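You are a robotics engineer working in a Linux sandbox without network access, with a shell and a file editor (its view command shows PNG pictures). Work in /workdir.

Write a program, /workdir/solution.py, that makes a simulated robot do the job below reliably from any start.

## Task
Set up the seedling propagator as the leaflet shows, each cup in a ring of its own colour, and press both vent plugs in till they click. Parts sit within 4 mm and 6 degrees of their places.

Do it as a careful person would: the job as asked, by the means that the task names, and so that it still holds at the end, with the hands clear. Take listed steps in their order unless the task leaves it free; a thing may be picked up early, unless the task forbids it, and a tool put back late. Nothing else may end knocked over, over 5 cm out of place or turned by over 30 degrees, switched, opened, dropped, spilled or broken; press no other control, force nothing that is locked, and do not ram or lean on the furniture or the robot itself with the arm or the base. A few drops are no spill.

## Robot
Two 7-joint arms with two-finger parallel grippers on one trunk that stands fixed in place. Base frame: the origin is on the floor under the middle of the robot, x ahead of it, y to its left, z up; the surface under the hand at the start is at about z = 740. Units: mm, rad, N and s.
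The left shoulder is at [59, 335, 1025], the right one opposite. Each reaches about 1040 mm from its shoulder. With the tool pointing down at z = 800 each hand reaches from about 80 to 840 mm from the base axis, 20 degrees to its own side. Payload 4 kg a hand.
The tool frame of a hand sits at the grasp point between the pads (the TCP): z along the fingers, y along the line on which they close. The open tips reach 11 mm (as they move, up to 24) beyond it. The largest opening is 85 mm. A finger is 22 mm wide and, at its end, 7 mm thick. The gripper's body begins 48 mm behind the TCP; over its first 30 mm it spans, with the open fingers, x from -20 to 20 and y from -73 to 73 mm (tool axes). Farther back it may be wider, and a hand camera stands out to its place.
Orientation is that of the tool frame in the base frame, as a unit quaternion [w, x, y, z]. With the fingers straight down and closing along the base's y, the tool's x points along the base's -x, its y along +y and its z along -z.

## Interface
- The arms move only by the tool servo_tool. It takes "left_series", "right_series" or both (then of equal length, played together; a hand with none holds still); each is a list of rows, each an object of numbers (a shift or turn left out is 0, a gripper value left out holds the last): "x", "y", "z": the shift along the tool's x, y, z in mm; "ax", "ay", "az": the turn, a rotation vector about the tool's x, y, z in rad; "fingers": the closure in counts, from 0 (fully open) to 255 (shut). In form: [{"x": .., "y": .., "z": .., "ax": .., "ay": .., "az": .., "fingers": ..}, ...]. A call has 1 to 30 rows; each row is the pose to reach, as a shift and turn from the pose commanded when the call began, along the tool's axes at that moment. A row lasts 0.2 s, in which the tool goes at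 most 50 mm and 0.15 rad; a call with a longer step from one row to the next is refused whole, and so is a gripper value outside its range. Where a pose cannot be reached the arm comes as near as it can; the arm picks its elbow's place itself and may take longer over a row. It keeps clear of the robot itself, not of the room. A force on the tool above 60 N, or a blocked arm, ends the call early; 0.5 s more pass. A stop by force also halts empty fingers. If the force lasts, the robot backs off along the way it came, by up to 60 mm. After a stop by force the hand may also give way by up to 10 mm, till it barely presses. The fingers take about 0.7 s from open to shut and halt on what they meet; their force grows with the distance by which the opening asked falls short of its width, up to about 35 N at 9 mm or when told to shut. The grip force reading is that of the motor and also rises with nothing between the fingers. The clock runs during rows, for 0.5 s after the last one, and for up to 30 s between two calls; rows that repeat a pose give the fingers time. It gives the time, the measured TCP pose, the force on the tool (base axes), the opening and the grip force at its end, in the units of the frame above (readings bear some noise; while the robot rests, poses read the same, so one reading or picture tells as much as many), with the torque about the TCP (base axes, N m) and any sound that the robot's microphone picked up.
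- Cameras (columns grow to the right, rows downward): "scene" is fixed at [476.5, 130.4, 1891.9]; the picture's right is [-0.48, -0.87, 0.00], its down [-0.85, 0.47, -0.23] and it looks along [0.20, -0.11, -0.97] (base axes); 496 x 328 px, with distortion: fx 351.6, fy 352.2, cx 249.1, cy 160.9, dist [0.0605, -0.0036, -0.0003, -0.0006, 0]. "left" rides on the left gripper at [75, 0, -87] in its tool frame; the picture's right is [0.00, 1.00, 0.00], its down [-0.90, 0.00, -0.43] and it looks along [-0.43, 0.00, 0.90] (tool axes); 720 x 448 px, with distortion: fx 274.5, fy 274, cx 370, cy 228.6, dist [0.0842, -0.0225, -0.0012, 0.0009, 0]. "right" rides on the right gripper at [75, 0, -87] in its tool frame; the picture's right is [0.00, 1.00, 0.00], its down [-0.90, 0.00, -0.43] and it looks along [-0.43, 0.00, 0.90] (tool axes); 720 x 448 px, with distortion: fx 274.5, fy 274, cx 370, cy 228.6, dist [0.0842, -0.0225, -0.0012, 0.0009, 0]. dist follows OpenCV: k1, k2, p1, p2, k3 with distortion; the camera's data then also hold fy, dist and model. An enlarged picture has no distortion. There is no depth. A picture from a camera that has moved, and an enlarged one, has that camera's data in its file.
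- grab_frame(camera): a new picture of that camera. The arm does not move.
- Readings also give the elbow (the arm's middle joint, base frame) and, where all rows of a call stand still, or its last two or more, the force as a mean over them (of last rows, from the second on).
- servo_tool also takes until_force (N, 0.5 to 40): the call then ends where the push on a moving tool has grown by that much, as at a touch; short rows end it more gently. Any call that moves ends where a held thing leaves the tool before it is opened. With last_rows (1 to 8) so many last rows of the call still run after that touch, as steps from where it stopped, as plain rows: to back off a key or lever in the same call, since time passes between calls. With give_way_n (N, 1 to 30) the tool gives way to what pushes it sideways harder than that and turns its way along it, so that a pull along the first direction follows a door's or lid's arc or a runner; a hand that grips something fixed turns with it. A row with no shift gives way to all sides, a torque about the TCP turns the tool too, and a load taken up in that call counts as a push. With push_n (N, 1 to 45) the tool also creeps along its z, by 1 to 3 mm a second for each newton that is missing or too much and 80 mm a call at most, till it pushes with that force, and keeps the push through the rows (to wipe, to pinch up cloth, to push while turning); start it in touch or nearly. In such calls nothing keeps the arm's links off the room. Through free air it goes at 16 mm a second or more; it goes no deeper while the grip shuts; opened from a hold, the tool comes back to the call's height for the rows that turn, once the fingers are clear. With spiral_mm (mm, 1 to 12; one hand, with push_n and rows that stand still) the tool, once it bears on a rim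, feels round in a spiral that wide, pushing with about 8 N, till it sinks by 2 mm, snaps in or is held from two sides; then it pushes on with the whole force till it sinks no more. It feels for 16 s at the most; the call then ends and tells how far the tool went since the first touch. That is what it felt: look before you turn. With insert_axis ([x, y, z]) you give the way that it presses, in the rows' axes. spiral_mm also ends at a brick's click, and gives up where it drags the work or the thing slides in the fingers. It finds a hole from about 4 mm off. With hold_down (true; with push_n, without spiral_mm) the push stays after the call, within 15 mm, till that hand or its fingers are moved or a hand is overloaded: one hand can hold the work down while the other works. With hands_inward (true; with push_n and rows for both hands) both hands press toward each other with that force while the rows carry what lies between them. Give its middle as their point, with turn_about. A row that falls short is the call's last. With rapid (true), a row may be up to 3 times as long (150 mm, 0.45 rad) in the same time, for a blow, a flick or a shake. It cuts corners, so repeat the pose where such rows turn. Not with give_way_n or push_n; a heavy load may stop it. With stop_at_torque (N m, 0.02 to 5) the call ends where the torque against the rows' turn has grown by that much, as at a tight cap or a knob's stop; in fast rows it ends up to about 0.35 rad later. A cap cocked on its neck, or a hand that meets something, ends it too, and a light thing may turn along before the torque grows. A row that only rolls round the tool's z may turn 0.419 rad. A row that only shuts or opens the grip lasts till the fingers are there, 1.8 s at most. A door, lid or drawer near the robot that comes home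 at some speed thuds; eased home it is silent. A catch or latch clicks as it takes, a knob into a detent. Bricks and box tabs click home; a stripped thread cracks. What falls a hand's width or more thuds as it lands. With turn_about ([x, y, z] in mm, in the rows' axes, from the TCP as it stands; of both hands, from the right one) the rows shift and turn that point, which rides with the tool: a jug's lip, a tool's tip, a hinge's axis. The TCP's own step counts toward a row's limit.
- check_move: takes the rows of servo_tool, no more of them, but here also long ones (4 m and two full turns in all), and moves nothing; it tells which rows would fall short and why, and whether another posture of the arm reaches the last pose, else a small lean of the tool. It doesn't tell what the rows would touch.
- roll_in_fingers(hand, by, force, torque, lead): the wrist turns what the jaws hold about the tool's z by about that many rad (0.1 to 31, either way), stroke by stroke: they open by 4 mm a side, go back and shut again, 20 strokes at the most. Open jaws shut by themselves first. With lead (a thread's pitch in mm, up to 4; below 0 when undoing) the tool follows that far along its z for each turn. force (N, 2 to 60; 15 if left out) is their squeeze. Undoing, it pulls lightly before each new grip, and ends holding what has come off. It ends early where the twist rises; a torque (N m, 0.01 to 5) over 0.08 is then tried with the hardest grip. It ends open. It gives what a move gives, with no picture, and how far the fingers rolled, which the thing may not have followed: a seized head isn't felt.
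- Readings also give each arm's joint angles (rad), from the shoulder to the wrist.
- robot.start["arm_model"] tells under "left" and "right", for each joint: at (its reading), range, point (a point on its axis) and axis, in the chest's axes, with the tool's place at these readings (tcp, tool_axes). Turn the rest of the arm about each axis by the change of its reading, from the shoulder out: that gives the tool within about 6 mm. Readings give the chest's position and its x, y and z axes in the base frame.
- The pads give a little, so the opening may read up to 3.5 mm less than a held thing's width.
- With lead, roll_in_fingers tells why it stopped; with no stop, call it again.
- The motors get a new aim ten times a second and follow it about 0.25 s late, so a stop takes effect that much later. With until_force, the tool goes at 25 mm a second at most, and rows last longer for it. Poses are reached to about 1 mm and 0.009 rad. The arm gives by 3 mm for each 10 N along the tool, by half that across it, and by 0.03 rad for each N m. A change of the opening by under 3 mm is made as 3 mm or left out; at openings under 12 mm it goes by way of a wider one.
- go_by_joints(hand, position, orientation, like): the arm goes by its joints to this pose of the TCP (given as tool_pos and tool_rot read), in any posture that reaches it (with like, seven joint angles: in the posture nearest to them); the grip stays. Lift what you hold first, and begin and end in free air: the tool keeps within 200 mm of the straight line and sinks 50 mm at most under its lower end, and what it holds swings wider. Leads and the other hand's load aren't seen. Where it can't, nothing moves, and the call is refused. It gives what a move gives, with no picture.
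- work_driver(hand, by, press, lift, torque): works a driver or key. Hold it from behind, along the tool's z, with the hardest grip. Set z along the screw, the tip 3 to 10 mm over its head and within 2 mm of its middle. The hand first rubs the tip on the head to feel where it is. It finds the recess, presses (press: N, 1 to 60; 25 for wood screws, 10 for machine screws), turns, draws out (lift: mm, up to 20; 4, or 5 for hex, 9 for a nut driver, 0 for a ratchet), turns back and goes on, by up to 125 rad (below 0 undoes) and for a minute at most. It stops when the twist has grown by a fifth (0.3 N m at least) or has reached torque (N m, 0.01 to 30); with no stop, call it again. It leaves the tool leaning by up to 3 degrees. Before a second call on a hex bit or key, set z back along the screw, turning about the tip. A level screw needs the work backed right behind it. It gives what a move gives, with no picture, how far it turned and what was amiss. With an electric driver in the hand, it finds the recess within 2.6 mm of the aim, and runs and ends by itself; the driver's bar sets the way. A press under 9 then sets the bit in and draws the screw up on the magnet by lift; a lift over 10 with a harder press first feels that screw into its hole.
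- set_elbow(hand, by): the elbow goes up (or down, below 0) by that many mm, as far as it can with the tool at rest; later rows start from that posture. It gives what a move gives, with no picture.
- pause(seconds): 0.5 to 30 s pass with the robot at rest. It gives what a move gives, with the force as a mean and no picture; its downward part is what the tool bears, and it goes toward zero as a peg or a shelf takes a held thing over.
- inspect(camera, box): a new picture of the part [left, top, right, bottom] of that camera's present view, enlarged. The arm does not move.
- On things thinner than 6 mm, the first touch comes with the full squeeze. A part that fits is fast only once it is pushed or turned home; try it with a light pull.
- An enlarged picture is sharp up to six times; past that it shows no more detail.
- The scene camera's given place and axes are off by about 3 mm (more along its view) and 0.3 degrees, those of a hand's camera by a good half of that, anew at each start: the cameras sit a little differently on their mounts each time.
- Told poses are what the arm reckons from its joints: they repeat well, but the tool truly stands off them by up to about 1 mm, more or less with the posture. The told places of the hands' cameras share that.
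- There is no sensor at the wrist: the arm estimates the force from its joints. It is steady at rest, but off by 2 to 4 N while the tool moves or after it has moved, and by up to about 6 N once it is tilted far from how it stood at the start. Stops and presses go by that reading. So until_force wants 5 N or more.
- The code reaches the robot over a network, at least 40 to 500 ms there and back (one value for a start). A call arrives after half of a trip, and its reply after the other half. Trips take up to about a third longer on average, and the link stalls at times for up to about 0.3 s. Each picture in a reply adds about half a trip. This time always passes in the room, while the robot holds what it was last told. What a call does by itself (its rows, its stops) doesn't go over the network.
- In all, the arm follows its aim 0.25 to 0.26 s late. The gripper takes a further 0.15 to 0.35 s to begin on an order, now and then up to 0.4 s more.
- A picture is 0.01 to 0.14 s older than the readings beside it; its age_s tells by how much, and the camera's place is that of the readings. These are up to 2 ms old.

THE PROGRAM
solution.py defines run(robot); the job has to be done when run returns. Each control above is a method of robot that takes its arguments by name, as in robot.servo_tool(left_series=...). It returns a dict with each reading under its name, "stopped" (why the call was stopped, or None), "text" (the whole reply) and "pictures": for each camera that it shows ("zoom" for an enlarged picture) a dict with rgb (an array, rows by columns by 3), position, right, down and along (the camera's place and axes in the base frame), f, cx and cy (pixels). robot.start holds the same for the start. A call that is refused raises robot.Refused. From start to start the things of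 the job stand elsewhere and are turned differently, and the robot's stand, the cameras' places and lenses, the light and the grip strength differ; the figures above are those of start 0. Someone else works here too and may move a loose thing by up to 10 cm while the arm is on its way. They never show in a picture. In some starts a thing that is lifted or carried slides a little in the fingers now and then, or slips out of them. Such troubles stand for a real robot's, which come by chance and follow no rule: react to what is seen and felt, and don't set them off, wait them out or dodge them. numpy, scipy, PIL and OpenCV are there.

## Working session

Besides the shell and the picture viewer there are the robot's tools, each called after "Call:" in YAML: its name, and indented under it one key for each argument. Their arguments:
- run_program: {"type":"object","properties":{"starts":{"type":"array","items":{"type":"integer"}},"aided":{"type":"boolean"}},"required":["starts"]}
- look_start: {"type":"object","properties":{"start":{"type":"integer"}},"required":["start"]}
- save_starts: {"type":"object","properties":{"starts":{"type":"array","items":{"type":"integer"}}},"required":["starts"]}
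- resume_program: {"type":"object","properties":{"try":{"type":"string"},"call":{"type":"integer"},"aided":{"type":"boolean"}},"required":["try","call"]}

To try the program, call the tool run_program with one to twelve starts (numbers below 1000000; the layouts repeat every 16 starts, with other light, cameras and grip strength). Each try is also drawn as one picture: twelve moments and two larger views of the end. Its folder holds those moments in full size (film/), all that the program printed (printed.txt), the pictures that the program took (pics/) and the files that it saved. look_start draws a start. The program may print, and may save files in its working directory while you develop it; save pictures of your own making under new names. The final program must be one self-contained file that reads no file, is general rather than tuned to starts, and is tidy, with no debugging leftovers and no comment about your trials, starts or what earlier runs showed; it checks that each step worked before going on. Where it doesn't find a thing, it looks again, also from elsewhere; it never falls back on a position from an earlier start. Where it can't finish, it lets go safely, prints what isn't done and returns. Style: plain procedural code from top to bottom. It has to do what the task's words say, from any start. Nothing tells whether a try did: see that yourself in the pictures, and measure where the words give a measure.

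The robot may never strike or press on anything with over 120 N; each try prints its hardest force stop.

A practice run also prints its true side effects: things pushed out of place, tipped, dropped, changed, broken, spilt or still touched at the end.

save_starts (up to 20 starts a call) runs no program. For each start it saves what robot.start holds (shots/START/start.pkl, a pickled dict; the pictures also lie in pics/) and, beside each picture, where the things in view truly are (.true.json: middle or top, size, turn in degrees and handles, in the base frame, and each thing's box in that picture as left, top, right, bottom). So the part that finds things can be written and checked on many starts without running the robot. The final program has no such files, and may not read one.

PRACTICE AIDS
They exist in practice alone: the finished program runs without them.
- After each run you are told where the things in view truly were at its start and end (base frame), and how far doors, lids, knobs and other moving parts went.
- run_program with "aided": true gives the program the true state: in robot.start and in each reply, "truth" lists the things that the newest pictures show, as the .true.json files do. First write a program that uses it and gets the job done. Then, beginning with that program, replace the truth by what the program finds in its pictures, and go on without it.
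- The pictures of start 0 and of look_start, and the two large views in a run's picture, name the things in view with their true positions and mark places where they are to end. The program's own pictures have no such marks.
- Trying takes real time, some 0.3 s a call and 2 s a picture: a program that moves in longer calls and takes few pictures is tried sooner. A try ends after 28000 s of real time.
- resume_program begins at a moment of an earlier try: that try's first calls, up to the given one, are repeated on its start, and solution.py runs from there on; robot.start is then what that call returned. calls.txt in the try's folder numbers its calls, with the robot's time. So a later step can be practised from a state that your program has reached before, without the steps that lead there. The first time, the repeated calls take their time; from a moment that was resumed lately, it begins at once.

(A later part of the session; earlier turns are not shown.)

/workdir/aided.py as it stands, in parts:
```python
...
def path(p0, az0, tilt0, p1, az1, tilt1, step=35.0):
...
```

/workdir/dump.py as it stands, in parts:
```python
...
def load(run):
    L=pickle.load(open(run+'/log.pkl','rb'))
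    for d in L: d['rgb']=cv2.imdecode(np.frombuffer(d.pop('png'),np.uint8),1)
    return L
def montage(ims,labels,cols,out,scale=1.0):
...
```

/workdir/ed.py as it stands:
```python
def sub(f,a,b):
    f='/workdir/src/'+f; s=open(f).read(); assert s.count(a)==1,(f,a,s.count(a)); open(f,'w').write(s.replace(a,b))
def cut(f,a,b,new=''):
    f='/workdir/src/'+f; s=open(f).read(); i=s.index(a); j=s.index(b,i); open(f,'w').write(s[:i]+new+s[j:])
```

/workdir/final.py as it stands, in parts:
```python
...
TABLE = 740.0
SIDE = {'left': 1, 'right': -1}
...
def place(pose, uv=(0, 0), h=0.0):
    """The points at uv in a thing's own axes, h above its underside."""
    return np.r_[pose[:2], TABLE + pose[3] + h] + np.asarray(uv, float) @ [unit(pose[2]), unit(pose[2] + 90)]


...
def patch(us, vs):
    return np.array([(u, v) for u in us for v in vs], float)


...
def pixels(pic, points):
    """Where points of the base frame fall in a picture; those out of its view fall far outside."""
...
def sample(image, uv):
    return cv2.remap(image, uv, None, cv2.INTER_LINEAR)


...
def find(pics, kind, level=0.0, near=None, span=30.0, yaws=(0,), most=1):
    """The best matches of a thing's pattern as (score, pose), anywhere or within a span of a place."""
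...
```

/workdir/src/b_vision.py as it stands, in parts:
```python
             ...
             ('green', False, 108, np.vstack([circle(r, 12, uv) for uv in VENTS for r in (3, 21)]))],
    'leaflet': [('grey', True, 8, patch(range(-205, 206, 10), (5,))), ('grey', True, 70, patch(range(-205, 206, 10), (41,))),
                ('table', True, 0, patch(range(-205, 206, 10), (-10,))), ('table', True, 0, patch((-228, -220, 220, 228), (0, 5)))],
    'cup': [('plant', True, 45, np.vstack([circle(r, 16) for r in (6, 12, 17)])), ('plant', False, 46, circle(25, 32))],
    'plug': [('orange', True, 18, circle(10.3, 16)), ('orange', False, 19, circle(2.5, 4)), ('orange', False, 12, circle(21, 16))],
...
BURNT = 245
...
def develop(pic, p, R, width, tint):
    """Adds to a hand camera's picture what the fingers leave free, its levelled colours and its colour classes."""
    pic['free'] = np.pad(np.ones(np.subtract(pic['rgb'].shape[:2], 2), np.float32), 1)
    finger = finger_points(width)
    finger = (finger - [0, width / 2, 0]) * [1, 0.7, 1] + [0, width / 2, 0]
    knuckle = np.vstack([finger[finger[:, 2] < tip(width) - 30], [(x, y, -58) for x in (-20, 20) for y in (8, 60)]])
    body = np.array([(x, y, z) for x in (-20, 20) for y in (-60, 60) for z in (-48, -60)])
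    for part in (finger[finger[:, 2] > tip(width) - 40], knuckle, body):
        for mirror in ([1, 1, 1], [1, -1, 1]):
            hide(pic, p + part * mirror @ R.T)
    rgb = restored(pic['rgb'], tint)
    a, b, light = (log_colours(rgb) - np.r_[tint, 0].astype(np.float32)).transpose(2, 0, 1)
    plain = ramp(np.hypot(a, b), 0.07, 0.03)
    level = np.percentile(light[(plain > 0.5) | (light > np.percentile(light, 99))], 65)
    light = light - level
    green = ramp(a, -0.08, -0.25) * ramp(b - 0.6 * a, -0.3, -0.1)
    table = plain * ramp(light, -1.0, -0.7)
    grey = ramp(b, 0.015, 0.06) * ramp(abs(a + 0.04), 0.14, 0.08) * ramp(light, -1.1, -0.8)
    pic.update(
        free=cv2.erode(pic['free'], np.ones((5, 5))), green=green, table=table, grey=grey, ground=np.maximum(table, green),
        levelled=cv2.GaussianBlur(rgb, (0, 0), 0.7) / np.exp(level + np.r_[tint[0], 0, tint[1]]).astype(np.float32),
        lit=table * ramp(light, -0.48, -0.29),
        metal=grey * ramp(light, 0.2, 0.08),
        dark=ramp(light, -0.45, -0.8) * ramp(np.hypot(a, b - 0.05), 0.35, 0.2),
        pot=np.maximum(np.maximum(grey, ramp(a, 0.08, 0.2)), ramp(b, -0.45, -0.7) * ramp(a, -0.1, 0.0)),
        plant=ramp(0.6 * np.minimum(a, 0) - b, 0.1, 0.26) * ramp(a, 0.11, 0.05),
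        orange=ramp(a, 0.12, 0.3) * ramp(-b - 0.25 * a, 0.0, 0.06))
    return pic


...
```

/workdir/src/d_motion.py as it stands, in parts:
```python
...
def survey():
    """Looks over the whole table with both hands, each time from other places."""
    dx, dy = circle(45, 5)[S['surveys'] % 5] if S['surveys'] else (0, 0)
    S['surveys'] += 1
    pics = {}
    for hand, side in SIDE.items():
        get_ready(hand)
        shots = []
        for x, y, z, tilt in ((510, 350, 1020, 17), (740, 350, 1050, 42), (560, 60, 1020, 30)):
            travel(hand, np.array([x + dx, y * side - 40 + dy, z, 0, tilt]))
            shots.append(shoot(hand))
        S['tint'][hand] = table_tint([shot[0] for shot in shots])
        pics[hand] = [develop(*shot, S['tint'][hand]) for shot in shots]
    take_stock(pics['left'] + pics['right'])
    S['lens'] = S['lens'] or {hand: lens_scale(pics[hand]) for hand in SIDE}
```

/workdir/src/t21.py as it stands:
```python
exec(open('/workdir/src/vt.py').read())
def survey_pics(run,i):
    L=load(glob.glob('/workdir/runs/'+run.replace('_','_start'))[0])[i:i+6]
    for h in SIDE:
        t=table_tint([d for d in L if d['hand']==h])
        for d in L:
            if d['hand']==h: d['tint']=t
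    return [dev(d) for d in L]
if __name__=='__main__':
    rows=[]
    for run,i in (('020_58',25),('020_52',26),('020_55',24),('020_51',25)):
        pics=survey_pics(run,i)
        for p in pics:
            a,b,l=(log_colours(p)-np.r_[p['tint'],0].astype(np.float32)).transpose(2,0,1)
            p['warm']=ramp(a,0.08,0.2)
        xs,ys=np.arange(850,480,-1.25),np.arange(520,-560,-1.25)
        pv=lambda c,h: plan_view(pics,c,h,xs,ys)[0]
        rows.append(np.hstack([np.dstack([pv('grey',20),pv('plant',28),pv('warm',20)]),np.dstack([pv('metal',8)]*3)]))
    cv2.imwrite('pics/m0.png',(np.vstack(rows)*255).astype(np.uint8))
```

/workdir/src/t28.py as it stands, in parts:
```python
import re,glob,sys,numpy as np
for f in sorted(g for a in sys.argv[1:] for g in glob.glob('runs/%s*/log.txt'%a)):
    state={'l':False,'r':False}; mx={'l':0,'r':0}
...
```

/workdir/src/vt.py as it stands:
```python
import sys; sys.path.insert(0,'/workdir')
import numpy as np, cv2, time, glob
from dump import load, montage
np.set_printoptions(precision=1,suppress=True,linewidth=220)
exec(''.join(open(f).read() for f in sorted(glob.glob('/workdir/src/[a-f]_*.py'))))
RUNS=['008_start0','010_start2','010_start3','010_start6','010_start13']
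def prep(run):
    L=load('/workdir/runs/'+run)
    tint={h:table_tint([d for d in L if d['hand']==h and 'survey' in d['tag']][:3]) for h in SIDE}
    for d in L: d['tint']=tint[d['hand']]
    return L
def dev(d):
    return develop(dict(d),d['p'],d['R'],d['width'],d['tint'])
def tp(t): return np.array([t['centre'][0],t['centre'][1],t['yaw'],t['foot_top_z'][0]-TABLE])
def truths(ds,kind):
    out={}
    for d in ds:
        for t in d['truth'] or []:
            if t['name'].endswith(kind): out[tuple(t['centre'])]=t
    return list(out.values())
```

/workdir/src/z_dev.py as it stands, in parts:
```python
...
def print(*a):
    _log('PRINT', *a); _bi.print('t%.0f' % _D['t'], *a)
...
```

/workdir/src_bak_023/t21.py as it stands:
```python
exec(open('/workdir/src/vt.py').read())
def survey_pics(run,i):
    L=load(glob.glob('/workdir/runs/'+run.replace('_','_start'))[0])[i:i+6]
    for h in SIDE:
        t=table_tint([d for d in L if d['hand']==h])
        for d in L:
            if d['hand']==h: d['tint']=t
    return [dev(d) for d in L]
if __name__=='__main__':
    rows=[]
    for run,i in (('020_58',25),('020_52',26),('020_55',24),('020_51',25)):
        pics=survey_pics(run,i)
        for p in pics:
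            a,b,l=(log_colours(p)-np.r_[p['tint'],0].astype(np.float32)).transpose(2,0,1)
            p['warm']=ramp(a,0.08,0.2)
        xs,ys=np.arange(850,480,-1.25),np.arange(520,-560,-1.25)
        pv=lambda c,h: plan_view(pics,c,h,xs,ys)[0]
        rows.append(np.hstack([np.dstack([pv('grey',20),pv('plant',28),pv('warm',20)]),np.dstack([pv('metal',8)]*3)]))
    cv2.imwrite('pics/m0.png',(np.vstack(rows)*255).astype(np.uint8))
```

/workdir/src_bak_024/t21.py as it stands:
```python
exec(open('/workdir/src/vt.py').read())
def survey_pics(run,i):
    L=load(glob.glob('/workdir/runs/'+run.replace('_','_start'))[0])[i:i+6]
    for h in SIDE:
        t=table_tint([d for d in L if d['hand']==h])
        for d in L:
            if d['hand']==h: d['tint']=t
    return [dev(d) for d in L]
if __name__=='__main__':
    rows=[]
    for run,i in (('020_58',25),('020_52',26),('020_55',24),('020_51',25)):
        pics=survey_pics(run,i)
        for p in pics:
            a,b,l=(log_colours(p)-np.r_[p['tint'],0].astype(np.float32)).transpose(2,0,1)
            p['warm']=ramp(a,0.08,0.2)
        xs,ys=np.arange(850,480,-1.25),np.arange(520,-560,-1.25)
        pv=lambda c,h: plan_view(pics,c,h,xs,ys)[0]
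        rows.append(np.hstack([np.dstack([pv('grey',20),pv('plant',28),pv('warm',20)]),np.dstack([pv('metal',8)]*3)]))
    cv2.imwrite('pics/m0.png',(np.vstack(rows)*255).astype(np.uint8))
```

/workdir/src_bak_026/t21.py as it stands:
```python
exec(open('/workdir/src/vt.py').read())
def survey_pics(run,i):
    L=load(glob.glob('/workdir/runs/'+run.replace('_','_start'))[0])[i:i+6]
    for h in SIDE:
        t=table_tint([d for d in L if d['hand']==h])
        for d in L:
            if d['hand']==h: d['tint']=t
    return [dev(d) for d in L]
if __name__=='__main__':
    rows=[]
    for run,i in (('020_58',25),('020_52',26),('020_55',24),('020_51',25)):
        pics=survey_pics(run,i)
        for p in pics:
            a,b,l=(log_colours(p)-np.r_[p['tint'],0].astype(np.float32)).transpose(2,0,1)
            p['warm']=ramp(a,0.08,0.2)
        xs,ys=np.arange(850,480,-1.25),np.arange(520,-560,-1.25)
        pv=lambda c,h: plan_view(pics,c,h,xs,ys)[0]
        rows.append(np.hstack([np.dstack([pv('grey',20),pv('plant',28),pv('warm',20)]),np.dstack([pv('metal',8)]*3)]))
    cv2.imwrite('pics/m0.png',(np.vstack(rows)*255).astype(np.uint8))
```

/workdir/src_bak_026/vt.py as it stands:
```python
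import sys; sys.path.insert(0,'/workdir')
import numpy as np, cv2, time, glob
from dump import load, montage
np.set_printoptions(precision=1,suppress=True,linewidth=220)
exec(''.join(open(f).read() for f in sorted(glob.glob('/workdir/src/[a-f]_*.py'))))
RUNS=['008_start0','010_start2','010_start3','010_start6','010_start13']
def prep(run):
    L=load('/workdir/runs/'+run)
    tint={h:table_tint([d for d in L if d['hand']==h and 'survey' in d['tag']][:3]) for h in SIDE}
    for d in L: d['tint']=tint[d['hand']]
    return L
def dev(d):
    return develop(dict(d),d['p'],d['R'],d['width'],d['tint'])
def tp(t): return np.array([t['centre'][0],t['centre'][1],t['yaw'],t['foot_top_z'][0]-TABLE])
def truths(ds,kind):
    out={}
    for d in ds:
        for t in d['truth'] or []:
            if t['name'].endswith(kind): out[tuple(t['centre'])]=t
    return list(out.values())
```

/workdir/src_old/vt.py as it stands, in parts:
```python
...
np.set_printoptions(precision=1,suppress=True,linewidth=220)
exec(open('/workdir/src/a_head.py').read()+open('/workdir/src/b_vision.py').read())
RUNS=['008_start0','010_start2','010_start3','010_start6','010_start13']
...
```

```bash
cd /workdir; cat > src/t33.py <<'EOF'
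exec(open('/workdir/src/t21.py').read().split("if __name__")[0])
pics=survey_pics('026_127',0)
np.set_printoptions(precision=3); print([p['tint'] for p in pics[::3]]); np.set_printoptions(precision=1)
for kind in ('table','leaflet'): print(kind,find(pics,kind,yaws=range(-130,-49,2),most=3))
ims=[]
for p in pics[:3]: ims+=[p['rgb'],(np.dstack([p['grey'],p['table'],p['metal']])*255).astype(np.uint8)]
montage(ims,['']*6,2,'/workdir/pics/m0.png')
EOF
OMP_NUM_THREADS=1 timeout 500 python3 src/t33.py
cat > src/t34.py <<'EOF'
import pickle,glob,numpy as np,cv2,sys
sys.path.insert(0,'/workdir')
from final import *
rows=[]
for s in range(200,300):
    st=pickle.load(open('/workdir/shots/%d/start.pkl'%s,'rb'))
    for h in SIDE:
        d=st['pictures'][h]; rgb=d['rgb'].astype(np.float32)
        pts=np.stack(np.meshgrid(np.arange(540,800,4),np.arange(-500,500,4),[TABLE]),-1)[:,:,0]
        uv=pixels(d,pts); v=sample(cv2.GaussianBlur(rgb,(0,0),1),uv).reshape(-1,3); n=np.abs(sample(rgb-cv2.GaussianBlur(rgb,(0,0),2),uv.round())).reshape(-1,3)
        k=v[:,1]>0; v,n=v[k],n[k]; k=v[:,1]>np.percentile(v[:,1],55); m=np.median(v[k],0)
        g=cv2.GaussianBlur(rgb[...,1],(0,0),0.6); s1=np.percentile(np.hypot(cv2.Sobel(g,-1,1,0),cv2.Sobel(g,-1,0,1)),99.7); g=cv2.GaussianBlur(rgb[...,1],(0,0),2); s2=np.percentile(np.hypot(cv2.Sobel(g,-1,1,0),cv2.Sobel(g,-1,0,1)),99.7)
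        rows.append((s,h,m[1],np.log(m[0]/m[1]),np.log(m[2]/m[1]),np.median(n[k])/m[1]*100,s1/s2))
for i,n in ((2,'G'),(3,'a'),(4,'b'),(5,'noise'),(6,'sharp')):
    r=sorted(rows,key=lambda r:r[i]); print(n,'low',['%d%s %.2f'%(x[0],x[1][0],x[i]) for x in r[:5]],'med %.2f'%r[100][i],'high',['%d%s %.2f'%(x[0],x[1][0],x[i]) for x in r[-6:]])
EOF
OMP_NUM_THREADS=1 timeout 500 python3 src/t34.py
```

```text
[array([ 0.081, -0.172], dtype=float32), array([ 0.082, -0.182], dtype=float32)]
table [(0.6850835084915161, array([840., -45., -90.,   0.])), (0.12425331771373749, array([1090.,  845., -118.,    0.])), (0.07025513052940369, array([1297.5, -850. ,  -50. ,    0. ]))]
leaflet [(0.8636859059333801, array([1187.5, -407.5,  -90. ,    0. ])), (0.40957027673721313, array([1192.5,  322.5,  -90. ,    0. ])), (0.31750285625457764, array([1187.5, -707.5,  -90. ,    0. ]))]
G low ['257r 143.47', '282r 149.70', '225l 151.17', '208r 152.89', '252r 152.95'] med 192.67 high ['215r 249.07', '249l 249.56', '291l 253.81', '285l 254.28', '202l 254.36', '297l 254.76']
a low ['230l -0.02', '254r -0.02', '215r -0.01', '230r -0.01', '232l -0.01'] med 0.07 high ['217r 0.14', '289r 0.15', '213l 0.15', '208r 0.15', '203r 0.16', '239r 0.16']
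b low ['217l -0.26', '239r -0.24', '208r -0.24', '203r -0.22', '204r -0.22'] med -0.14 high ['288r -0.06', '254r -0.06', '251r -0.06', '230r -0.05', '232l -0.05', '297l -0.00']
noise low ['297l 0.14', '285l 0.18', '200l 0.21', '202l 0.23', '296l 0.24'] med 0.50 high ['299l 0.98', '258l 0.99', '274r 1.02', '201r 1.06', '252r 1.17', '231r 1.18']
sharp low ['262l 1.55', '215r 1.60', '252l 1.61', '278l 1.62', '246l 1.62'] med 2.00 high ['299r 2.38', '235r 2.38', '248r 2.39', '276r 2.40', '288r 2.46', '284r 2.49']
```

View /workdir/pics/m0.png

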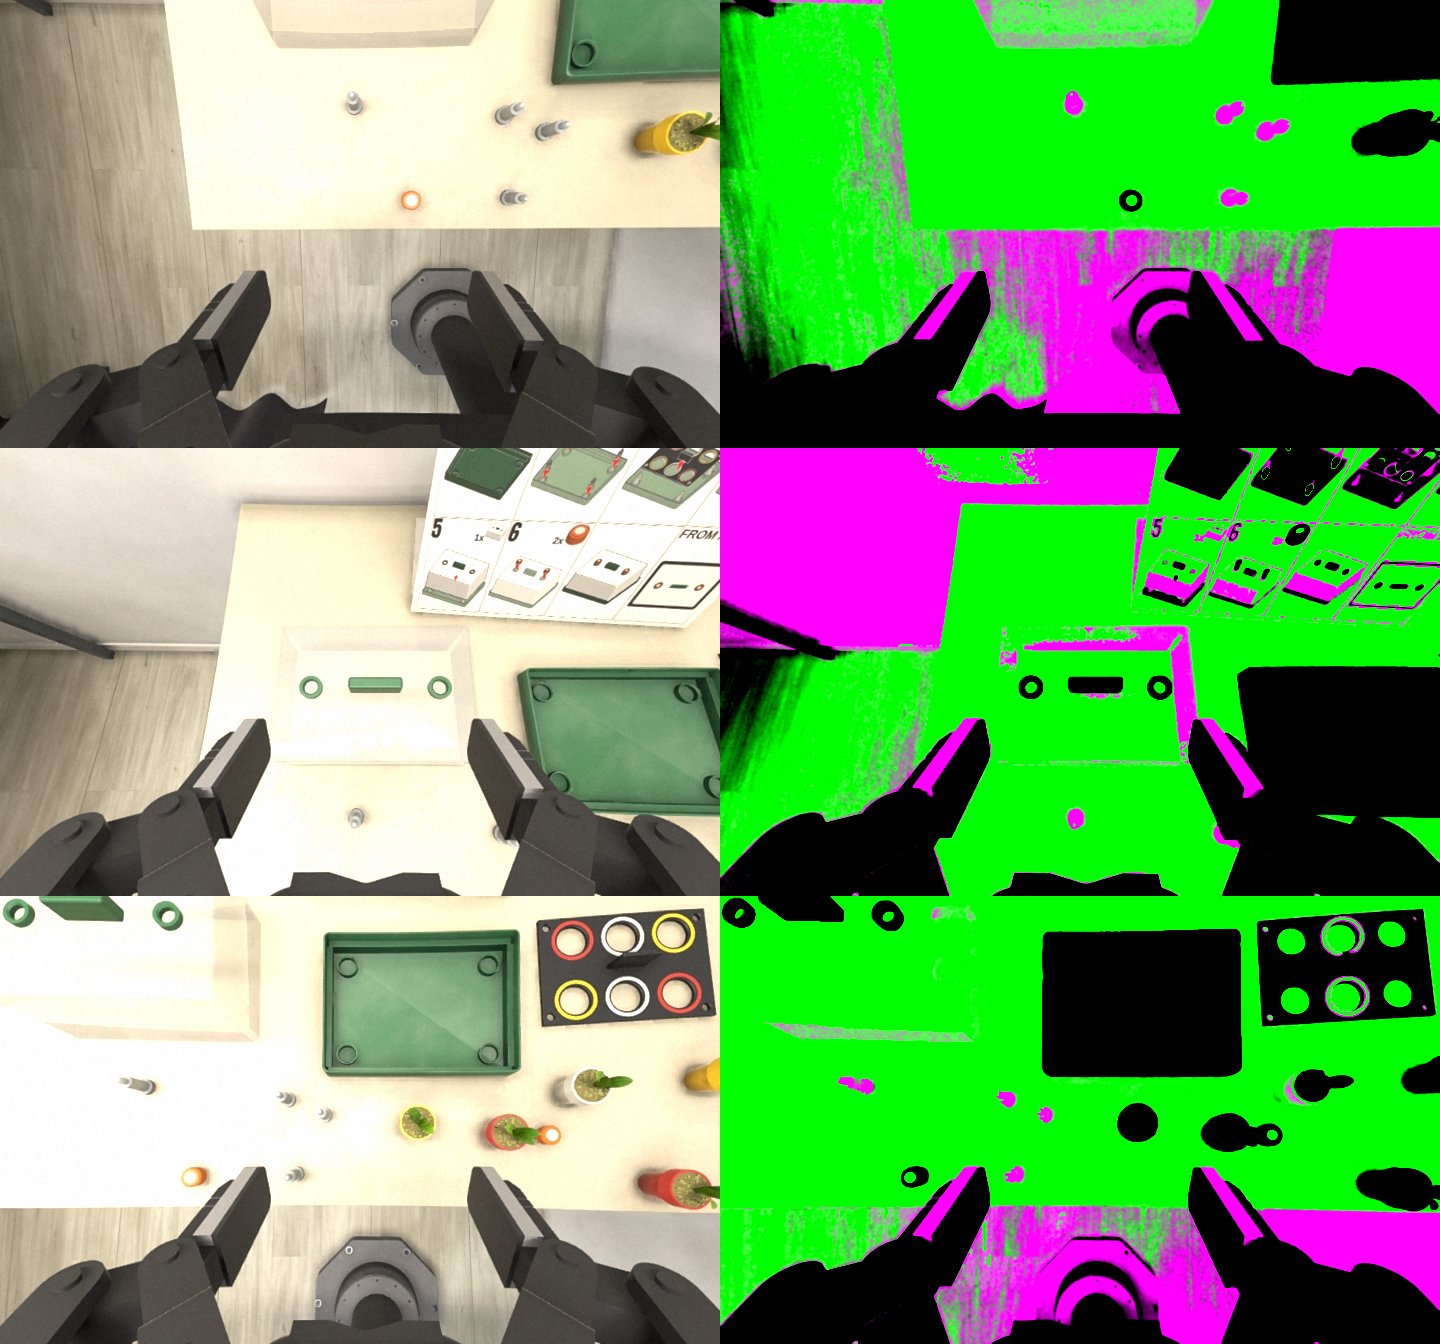

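```bash
cd /workdir; cat > src/t35.py <<'EOF'
exec(open('/workdir/src/t21.py').read().split("if __name__")[0])
ims=[]
for run in ('026_128','026_137','026_134','026_127'):
    pics=survey_pics(run,0)
    l=[l for l in open(glob.glob('/workdir/runs/'+run.replace('_','_start'))[0]+'/log.txt') if l.startswith('STOCK')][0]
    pose=np.array(l.split('leaflet [')[1].split(']')[0].split(),float); print(l[:120])
    us,hs=np.arange(-230,231,1.0),np.arange(260,-1,-1.0)
    pts=np.array([[place(pose,(u,h/1.7),h) for u in us] for h in hs])
    for p in (pics[1],pics[4]):
        im=sample(p['rgb'],pixels(p,pts)).copy()
        for h in range(0,260,50): cv2.line(im,(0,260-h),(12,260-h),(255,0,0))
        for u in range(-200,201,50): cv2.line(im,(230+u,250),(230+u,260),(255,0,0))
        ims.append(im)
montage(ims,['']*8,2,'/workdir/pics/m0.png',1.4)
EOF
OMP_NUM_THREADS=1 timeout 500 python3 src/t35.py; for f in runs/0{15,16,22,25,26}_*/log.txt; do grep -h STOCK $f | head -1 | cut -d';' -f1-3 | sed 's/0.00//g'; done | sort | uniq | cut -c1-120 | head -50
```

```text
STOCK table [840.  -37.5 -90.    0. ] 0.00; leaflet [960.  -97.5 -92.    0. ] 0.00; base [772.5 -45.  -90.    0. ] 0.00;
STOCK table [890.  15. -90.   0.] 0.00; leaflet [992.5  75.  -88.    0. ] 0.00; base [820.    7.5 -90.    0. ] 0.00; dec
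STOCK table [ 840.  -137.5  -90.     0. ] 0.00; leaflet [ 955.  -137.5  -84.     0. ] 0.00; base [ 772.5 -145.   -90.   
STOCK table [840. -35. -90.   0.] 0.00; leaflet [980.    7.5 -92.    0. ] 0.00; base [775. -45. -90.   0.] 0.00; deck [ 
STOCK table [ 837.5 -137.5  -90.     0. ] None; leaflet [ 920. -215.  -88.    0.] None; base [ 770.  -142.5  -90.     0.
STOCK table [ 840.  -137.5  -90.     0. ] ; leaflet [ 955.  -137.5  -84.     0. ] ; base [ 772.5 -145.   -90.     0. ] 
STOCK table [ 840.  -137.5  -90.     0. ] None; leaflet [ 920. -220.  -88.    0.] None; base [ 770. -145.  -90.    0.] N
STOCK table [ 840. -140.  -90.    0.] ; leaflet [ 922.5 -215.   -88.     0. ] ; base [ 772.5 -145.   -90.     0. ] 
STOCK table [ 842.5 -140.   -90.     0. ] None; leaflet [ 952.5 -130.   -84.     0. ] None; base [ 772.5 -142.5  -90.   
STOCK table [ 845. -135.  -90.    0.] ; leaflet [ 925. -220.  -88.    0.] ; base [ 775. -145.  -90.    0.] 
STOCK table [837.5  15.  -90.    0. ] ; leaflet [917.5  50.  -96.    0. ] ; base [767.5   7.5 -90.    0. ] 
STOCK table [837.5 -32.5 -90.    0. ] ; leaflet [917.5 -72.5 -90.    0. ] ; base [770. -45. -90.   0.] 
STOCK table [840.   12.5 -90.    0. ] None; leaflet [917.5  45.  -96.    0. ] None; base [770.    2.5 -90.    0. ] None
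STOCK table [840.   17.5 -90.    0. ] ; leaflet [927.5 110.  -82.    0. ] ; base [770.    7.5 -90.    0. ] 
STOCK table [840.   67.5 -90.    0. ] None; leaflet [940.  30. -84.   0.] None; base [772.5  57.5 -90.    0. ] None
STOCK table [840.  -32.5 -90.    0. ] None; leaflet [960. -95. -92.   0.] None; base [772.5 -45.  -90.    0. ] None
STOCK table [840.  -32.5 -90.    0. ] None; leaflet [962.5  35.  -96.    0. ] None; base [772.5 -42.5 -90.    0. ] None
STOCK table [840.  -37.5 -90.    0. ] ; leaflet [960.  -97.5 -92.    0. ] ; base [772.5 -45.  -90.    0. ] 
STOCK table [840.  -37.5 -90.    0. ] ; leaflet [962.5  32.5 -96.    0. ] ; base [770. -45. -90.   0.] 
STOCK table [840.  -37.5 -90.    0. ] None; leaflet [ 960. -105.  -90.    0.] None; base [770.  -42.5 -90.    0. ] None
STOCK table [840.  -37.5 -90.    0. ] None; leaflet [962.5  35.  -96.    0. ] None; base [772.5 -42.5 -90.    0. ] None
STOCK table [840.  -87.5 -90.    0. ] None; leaflet [962.5 -12.5 -90.    0. ] None; base [772.5 -97.5 -90.    0. ] None
STOCK table [840. -35. -90.   0.] ; leaflet [910.  -72.5 -90.    0. ] ; base [772.5 -42.5 -90.    0. ] 
STOCK table [840. -35. -90.   0.] ; leaflet [980.    7.5 -92.    0. ] ; base [775. -45. -90.   0.] 
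STOCK table [840. -35. -90.   0.] None; leaflet [937.5  45.  -90.    0. ] None; base [772.5 -42.5 -90.    0. ] None
STOCK table [840. -35. -90.   0.] None; leaflet [940.   42.5 -90.    0. ] None; base [775.  -42.5 -90.    0. ] None
STOCK table [840. -90. -90.   0.] None; leaflet [ 922.5 -117.5  -88.     0. ] None; base [770.  -92.5 -90.    0. ] None
STOCK table [842.5  12.5 -90.    0. ] None; leaflet [930. 105. -82.   0.] None; base [772.5   5.  -90.    0. ] None
STOCK table [842.5  15.  -90.    0. ] None; leaflet [920.  45. -96.   0.] None; base [772.5   5.  -90.    0. ] None
STOCK table [842.5 -32.5 -90.    0. ] ; leaflet [ 962.5 -110.   -90.     0. ] ; base [772.5 -42.5 -90.    0. ] 
STOCK table [842.5 -32.5 -90.    0. ] None; leaflet [962.5  32.5 -96.    0. ] None; base [775. -45. -90.   0.] None
STOCK table [842.5 -35.  -90.    0. ] None; leaflet [962.5 -97.5 -92.    0. ] None; base [775. -45. -90.   0.] None
STOCK table [842.5 -42.5 -90.    0. ] None; leaflet [910.  -77.5 -90.    0. ] None; base [772.5 -45.  -90.    0. ] None
STOCK table [842.5 -42.5 -90.    0. ] None; leaflet [937.5  50.  -90.    0. ] None; base [772.5 -40.  -90.    0. ] None
STOCK table [842.5 -85.  -90.    0. ] None; leaflet [ 927.5 -117.5  -88.     0. ] None; base [775. -95. -90.   0.] None
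STOCK table [845.   17.5 -90.    0. ] None; leaflet [927.5 105.  -82.    0. ] None; base [775.    7.5 -90.    0. ] None
STOCK table [845.  15. -90.   0.] None; leaflet [927.5 102.5 -82.    0. ] None; base [772.5   5.  -90.    0. ] None
STOCK table [845. -85. -90.   0.] None; leaflet [ 940.  -137.5  -86.     0. ] None; base [775. -95. -90.   0.] None
STOCK table [850.   12.5 -90.    0. ] ; leaflet [922.5  45.  -94.    0. ] ; base [772.5   5.  -90.    0. ] 
STOCK table [887.5 -87.5 -90.    0. ] None; leaflet [1005.  -137.5  -86.     0. ] None; base [822.5 -95.  -90.    0. ] N
STOCK table [890.  15. -90.   0.] ; leaflet [992.5  75.  -88.    0. ] ; base [820.    7.5 -90.    0. ] 
STOCK table [890. -95. -90.   0.] None; leaflet [1007.5 -132.5  -86.     0. ] None; base [822.5 -92.5 -90.    0. ] None
STOCK table [892.5  15.  -90.    0. ] None; leaflet [992.5  70.  -88.    0. ] None; base [820.   5. -90.   0.] None
STOCK table [892.5  67.5 -90.    0. ] None; leaflet [995.  -37.5 -92.    0. ] None; base [822.5  55.  -90.    0. ] None
STOCK table [892.5  67.5 -90.    0. ] None; leaflet [995. -35. -92.   0.] None; base [822.5  55.  -90.    0. ] None
STOCK table [897.5  15.  -90.    0. ] ; leaflet [992.5  70.  -88.    0. ] ; base [822.5   5.  -90.    0. ] 
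STOCK table [897.5  17.5 -90.    0. ] None; leaflet [997.5  67.5 -88.    0. ] None; base [825.   5. -90.   0.] None
STOCK table [897.5 -85.  -90.    0. ] None; leaflet [970. -75. -96.   0.] None; base [825. -95. -90.   0.] None
```

View /workdir/pics/m0.png

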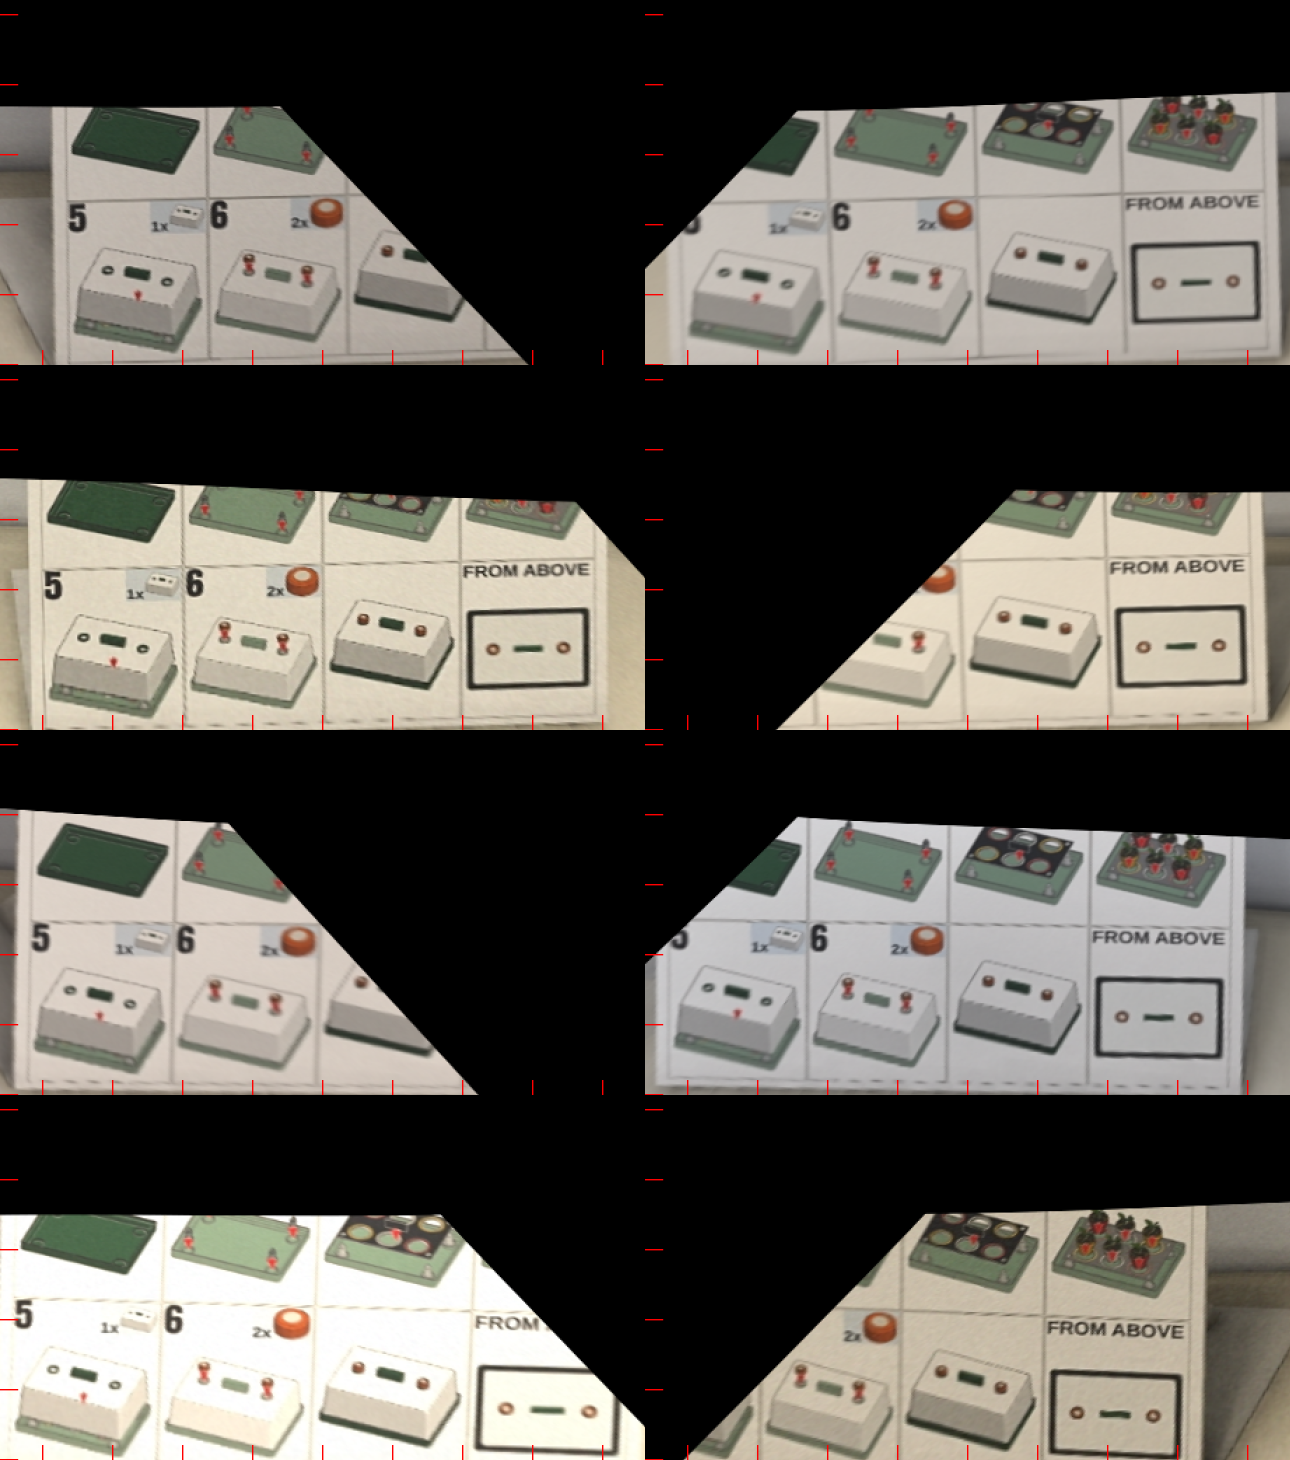

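```bash
cd /workdir; cat > /tmp/e2.py <<'EOF'
import sys; sys.path.insert(0,'/workdir/src'); sys.path.insert(0,'/workdir')
from ed import *
cut('b_vision.py',"    'leaflet': [('grey'","    'cup': [('plant'","""    'leaflet': [('paper', True, 8, patch(range(-205, 206, 10), (5,))), ('table', True, 0, patch(range(-205, 206, 10), (-10,))),
                ('green', True, 150, patch([u + du for u in range(-142, 159, 100) for du in (-15, 0, 15)], (88,))),
                ('green', False, 150, patch(range(-100, 101, 100), (88,))), ('green', False, 122, patch(range(-205, 206, 10), (72,)))],
""")
sub('b_vision.py',"green=green, table=table, grey=grey, ground=np.maximum(table, green),\n","green=green, table=table, ground=np.maximum(table, green),\n        paper=np.maximum(grey, rgb[..., 2] > BURNT),\n")
sub('d_motion.py','(740, 350, 1050, 42)','(740, 350, 1050, 47)')
EOF
python3 /tmp/e2.py; cat > src/t36.py <<'EOF'
exec(open('/workdir/src/t21.py').read().split("if __name__")[0])
from multiprocessing import Pool
def work(f):
    run=f.split('/')[-2].replace('start','')
    l=[l for l in open(f) if l.startswith('STOCK')][0]
    pose=np.array(l.split('leaflet [')[1].split(']')[0].split(),float)
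    pics=survey_pics(run,0); m=find(pics,'leaflet',yaws=range(-130,-49,2),most=2)
    return '%s was %s now %.2f %s next %.2f'%(run,pose[:3],m[0][0],(m[0][1]-pose)[:3],m[1][0])
if __name__=='__main__':
    for l in Pool(2).imap(work,sorted(glob.glob('/workdir/runs/02[256]*/log.txt'))): print(l,flush=True)
EOF
OMP_NUM_THREADS=1 timeout 550 python3 src/t36.py
```

```text
022_63 was [962.5  35.  -96. ] now 0.61 [0.  7.5 0. ] next 0.10
022_64 was [ 960. -105.  -90.] now 0.61 [ 0. -5.  0.] next 0.12
022_65 was [937.5  45.  -90. ] now 0.58 [ 0. 10.  0.] next 0.09
022_66 was [927.5 102.5 -82. ] now 0.61 [-2.5 12.5  0. ] next 0.10
022_67 was [917.5  45.  -96. ] now 0.62 [-2.5 -2.5  0. ] next 0.10
022_68 was [1007.5 -132.5  -86. ] now 0.60 [-2.5  7.5  0. ] next 0.12
022_73 was [992.5  70.  -88. ] now 0.63 [-2.5 -2.5  0. ] next 0.10
022_75 was [ 922.5 -117.5  -88. ] now 0.60 [ 0. 15.  2.] next 0.11
022_76 was [ 920. -215.  -88.] now 0.62 [2.5 7.5 0. ] next 0.13
022_79 was [962.5  35.  -96. ] now 0.59 [-5.  -2.5  0. ] next 0.09
025_111 was [962.5  32.5 -96. ] now 0.56 [-5.  -2.5  0. ] next 0.09
025_112 was [ 962.5 -110.   -90. ] now 0.64 [-5. -5.  0.] next 0.10
025_115 was [922.5  45.  -94. ] now 0.59 [-2.5 -5.   0. ] next 0.10
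025_117 was [910.  -72.5 -90. ] now 0.55 [ 5.   7.5 -2. ] next 0.13
025_121 was [992.5  70.  -88. ] now 0.67 [ 0. -5.  0.] next 0.12
025_124 was [ 922.5 -215.   -88. ] now 0.61 [2.5 7.5 0. ] next 0.12
026_127 was [980.    7.5 -92. ] now 0.39 [-15.  35.  -6.] next 0.13
026_128 was [960.  -97.5 -92. ] now 0.58 [  2.5 -12.5   2. ] next 0.10
026_130 was [927.5 110.  -82. ] now 0.59 [-2.5  7.5  0. ] next 0.14
026_131 was [917.5  50.  -96. ] now 0.64 [-2.5 -5.   0. ] next 0.09
026_133 was [917.5 -72.5 -90. ] now 0.56 [-2.5  0.  -2. ] next 0.13
026_134 was [ 955.  -137.5  -84. ] now 0.59 [ 2.5 15.  -2. ] next 0.14
026_137 was [992.5  75.  -88. ] now 0.62 [ 0. 10.  0.] next 0.09
026_140 was [ 925. -220.  -88.] now 0.54 [ 2.5 10.   0. ] next 0.12
```

```bash
cd /workdir; grep -n -B14 "PRINT Looking" runs/026_start131/log.txt | cut -c1-220 | head -40; echo ======; grep -n -B26 "PRINT Looking" runs/026_start134/log.txt | cut -c1-220 | head -70
```

```text
415-    fit cup 0.64 [816.1 -57.7   0.    9. ] err [-1.9  1.3  0.   0. ] tilt 0
416-PLAN white cup [ 562.5 -255.     0.     0. ] -> [731.7   6.4 -89.8   9. ] effort 4.4 right [ 8.1 35. ] [25. 35.] 45 0.2s
417-  #208 411 examine/examine/travel/move r [718.5, -148.0, 915.6] F[1.9, 0.7, 0.4] w85.0 el[340, -368, 1336] q[-0.1, 0.7, -0.3, 1.5, -0.4, 0.5, 1.0]  
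418-  #209 413 examine/examine/travel/move r [581.3, -230.4, 909.9] F[0.5, 0.2, 1.8] w85.0 el[226, -341, 1411] q[-0.0, 0.4, -0.2, 2.1, -0.6, 0.0, 0.7]  
419-  #210 415 examine/examine/travel/move r [525.8, -260.1, 910.4] F[0.5, 0.4, 1.0] w85.0 el[183, -330, 1427] q[0.0, 0.3, -0.1, 2.3, -0.6, -0.1, 0.7]  
420-  #211 pic 39 examine/examine/look
421-    fit cup 0.69 [ 560.8 -255.3    0.     0. ] err [-2.2  1.7  0.   0. ] tilt 0
422-    fit cup 0.69 [ 560.8 -255.3    0.     0. ] err [-2.2  1.7  0.   0. ] tilt 0
423-    EXAMINED True cup white [ 560.8 -255.3    0.     0. ] 1.00
424-  #212 418 pick/move r [554.5, -255.9, 856.8] F[1.9, 0.1, 2.1] w63.2 el[260, -341, 1395] q[-0.0, 0.5, -0.2, 2.2, -0.6, -0.2, 0.6]  
425-  #213 421 pick/feel_down/feel_down/move r [554.3, -256.6, 799.8] F[0.3, 0.7, 1.3] w63.2 el[323, -370, 1350] q[-0.1, 0.7, -0.4, 2.3, -0.5, -0.5, 0.6]  
426-    FELT10 short -0.0 miss [ 0.  -0.4] 
427-  #214 pic 40 pick/look
428-    fit cup 0.06 [ 560.7 -258.2    0.     0. ] err [-14.3  95.8   0.    0. ] tilt 0
429:PRINT Looking again, as the cup is not between the fingers
======
513-  #256 551 pick/move r [688.8, 162.8, 900.9] F[0.2, 0.7, 1.0] w80.3 el[362, -138, 1247] q[0.6, 1.0, -0.5, 1.0, 1.0, 0.9, -1.0]  
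514-  #257 553 pick/feel_down/feel_down/move r [687.7, 164.4, 870.3] F[0.2, -1.3, -0.6] w80.3 el[364, -132, 1235] q[0.6, 1.1, -0.5, 1.0, 1.0, 0.8, -1.1]  
515-    FELT10 short 0.0 miss [-0.5  0.7] 
516-  #258 pic 55 pick/look
517-    fit dome 0.68 [ 692.   164.4 -255.5   -2.6] err [ 1.  -0.6 -0.5 -2.6] tilt 0
518-  #259 556 pick/fingers r [688.0, 164.0, 870.7] F[0.3, -0.5, -0.8] w60.0 el[364, -132, 1237] q[0.6, 1.1, -0.5, 1.0, 1.0, 0.8, -1.1]  
519-  #260 557 pick/move r [687.9, 163.8, 895.2] F[-0.4, 0.8, -2.7] w60.0 el[361, -136, 1246] q[0.6, 1.0, -0.5, 1.0, 1.0, 0.9, -1.0]  
520-  #261 561 aim/hover/travel/move r [771.6, -143.5, 980.6] F[0.8, 0.1, -3.1] w60.0 el[351, -319, 1327] q[0.1, 0.8, -0.6, 1.2, 0.9, 0.8, -0.9]  
521-  #262 pic 56 aim/look
522-    fit dome 0.68 [ 776.  -144.3 -270.1  107.7] err [ 1.  -0.3 -0.1 -0.3] tilt 1
523-    fit base 0.53 [ 774.1 -144.6  -90.5   -3.2] err [ 2.1  1.4 -0.5 -3.2] tilt 0
524-    fit base 0.17 [ 839.8 -208.7  -90.3    5.2] err [ 67.8 -62.7  -0.3   5.2] tilt 0
525-  #263 563 lower/move r [770.0, -144.3, 980.6] F[0.1, 0.9, -2.9] w60.0 el[351, -320, 1329] q[0.1, 0.8, -0.6, 1.2, 0.9, 0.8, -0.9]  
526-  #264 567 lower/feel_down/feel_down/move r [769.6, -144.4, 909.1] F[-0.9, 0.5, -2.3] w60.0 el[368, -304, 1311] q[0.1, 0.8, -0.5, 1.3, 1.0, 0.6, -1.0]  
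527-    FELT10 short 0.6 miss [-0.4 -0.1] dome true off [1. 1.] yaw 0 z 38 tilt 0
528-SLID clear dome 569.5 tool frame [ 2.5 -0.6 -1.5] world [1.2 0.5 2.6] tilt 3 at [774.0, -142.0, 836.0]
529-  #265 570 touch_down/feel_down/feel_down/move r [770.3, -143.5, 898.5] F[0.5, 1.1, 0.8] w60.0 el[373, -310, 1305] q[0.1, 0.8, -0.5, 1.3, 1.0, 0.6, -1.0] stopped in row 8 (right hand): the force on the tool changed b
530-    FELT3 short 11.0 miss [0.3 0.8] dome true off [-5.  2.] yaw 0 z 23 tilt 3
531-  #266 571 lower/seat_dome/touch_down/move r [769.0, -143.6, 908.3] F[0.5, -1.6, -2.7] w60.0 el[369, -300, 1309] q[0.1, 0.8, -0.4, 1.3, 1.0, 0.7, -1.0]  
532-  #267 572 seat_dome/touch_down/settle/move r [770.7, -145.9, 909.0] F[1.3, -0.5, -2.3] w60.0 el[368, -305, 1311] q[0.1, 0.8, -0.5, 1.3, 1.0, 0.6, -1.0]  
533-  #268 574 touch_down/feel_down/feel_down/move r [770.8, -146.5, 902.8] F[0.5, 0.1, 0.2] w60.0 el[368, -304, 1309] q[0.1, 0.8, -0.4, 1.3, 1.0, 0.6, -1.0] stopped in row 5 (right hand): the force on the tool changed b
534-    FELT3 short 15.3 miss [ 0.2 -0.3] dome true off [-14.  -1.] yaw -1 z 30 tilt 3
535-  #269 575 lower/seat_dome/touch_down/move r [770.8, -146.4, 908.3] F[0.8, -0.5, -2.1] w60.0 el[368, -306, 1310] q[0.1, 0.8, -0.4, 1.3, 1.0, 0.6, -1.0]  
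536-  #270 576 seat_dome/touch_down/settle/move r [769.8, -144.5, 908.6] F[0.6, -0.8, -1.9] w60.0 el[366, -303, 1311] q[0.1, 0.8, -0.4, 1.3, 1.0, 0.6, -1.0]  
537-  #271 578 touch_down/feel_down/feel_down/move r [769.4, -144.1, 905.4] F[0.2, -0.3, -1.6] w60.0 el[366, -298, 1310] q[0.1, 0.8, -0.4, 1.3, 1.0, 0.6, -1.0] stopped in row 5 (right hand): the force on the tool changed
538-    FELT3 short 17.9 miss [0.  0.5] dome true off [-15.   1.] yaw -2 z 31 tilt 4
539:PRINT Looking again, as the dome stays on the rim
--
551-  #282 pic 57 survey
552-  #283 606 survey/travel/move l [753.6, 353.5, 1049.3] F[-2.3, 1.1, -0.5] w85.3 el[258, 300, 1394] q[0.2, 0.5, 0.4, 1.5, -0.5, 0.5, 0.4]  
553-  #284 pic 58 survey
554-  #285 610 survey/travel/move l [573.5, 62.3, 1020.8] F[-1.2, 0.4, -0.7] w85.3 el[144, 164, 1403] q[1.1, 0.4, 0.7, 1.6, -0.1, 0.7, -0.5]  
555-  #286 pic 59 survey
556-  #287 614 get_ready/park/travel/move l [499.6, 390.0, 1080.1] F[-0.1, -1.2, -1.7] w85.3 el[179, 281, 1426] q[0.4, 0.3, 0.8, 1.5, -0.2, 1.4, 0.4]  
557-  #288 616 survey/travel/move r [523.8, -346.8, 1019.7] F[-1.0, 0.4, 1.6] w85.3 el[147, -406, 1430] q[-0.7, 0.3, -0.8, 1.7, 0.3, 0.9, -0.2]  
558-  #289 pic 60 survey
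559-  #290 620 survey/travel/move r [754.5, -346.7, 1050.3] F[0.3, -1.7, -1.8] w85.3 el[260, -415, 1385] q[-0.4, 0.6, -0.6, 1.4, 0.6, 0.5, -0.4]  
560-  #291 621 survey/travel/move r [753.6, -347.6, 1050.0] F[0.0, -0.3, -1.6] w85.3 el[259, -422, 1384] q[-0.4, 0.6, -0.6, 1.5, 0.6, 0.5, -0.5]  
561-  #292 pic 61 survey
562-  #293 624 survey/travel/move r [622.3, -136.9, 1029.8] F[0.2, -1.6, -0.9] w85.3 el[224, -315, 1411] q[0.1, 0.4, -0.5, 1.6, 0.7, 0.7, -0.9]  
563-  #294 626 survey/travel/move r [573.5, -57.1, 1019.8] F[2.6, -0.1, 0.9] w85.3 el[231, -281, 1406] q[0.3, 0.4, -0.5, 1.6, 0.7, 0.9, -1.1]  
564-  #295 pic 62 survey
565-STOCK table [ 840.  -137.5  -90.     0. ] 0.00; leaflet [ 955.  -112.5  -86.     0. ] 0.00; base [ 790. -145.  -90.    0.] 0.00; leg [727.5 -46.  -90.    4. ] 2; leg [ 727.5 -244.   -90.     4. ] 3; leg [852.5 -46.  
566-PLAN white cup [ 772.5 -135.     0.     9. ] -> [ 748. -145.  -90.    9.] effort 31.9 right [-45.5  25. ] [54.3 25. ] 45 0.1s
567-  #296 644 examine/examine/travel/move r [750.8, -111.7, 919.8] F[-1.1, -0.7, 0.6] w85.3 el[393, -186, 1236] q[0.4, 1.0, -0.2, 0.7, 0.6, 1.4, -1.4]  
568-  #297 pic 63 examine/examine/look
569-    fit cup 0.36 [ 764.3 -126.5    0.     9. ] err [ 4.3  6.5  0.  -5. ] tilt 46
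570-    fit cup 0.36 [ 764.3 -126.5    0.     9. ] err [ 4.3  6.5  0.  -5. ] tilt 46
571-    EXAMINED True cup white [ 764.3 -126.5    0.     9. ] 0.83
572-  #298 649 pick/move r [762.5, -125.2, 865.5] F[-0.2, -0.5, 0.9] w63.2 el[410, -193, 1211] q[0.4, 1.1, -0.2, 0.7, 0.7, 1.3, -1.4]  
573-  #299 652 pick/feel_down/feel_down/move r [762.2, -125.7, 809.5] F[-0.8, -1.5, 2.0] w63.5 el[419, -188, 1193] q[0.4, 1.2, -0.2, 0.8, 0.7, 1.2, -1.5]  
574-    FELT10 short 0.4 miss [-0.5 -0.9] 
575-  #300 pic 64 pick/look
576-    fit cup 0.31 [ 759.2 -131.4    0.     9. ] err [ 0.2  2.6  0.  -4. ] tilt 26
577:PRINT Looking again, as the cup is not between the fingers
```

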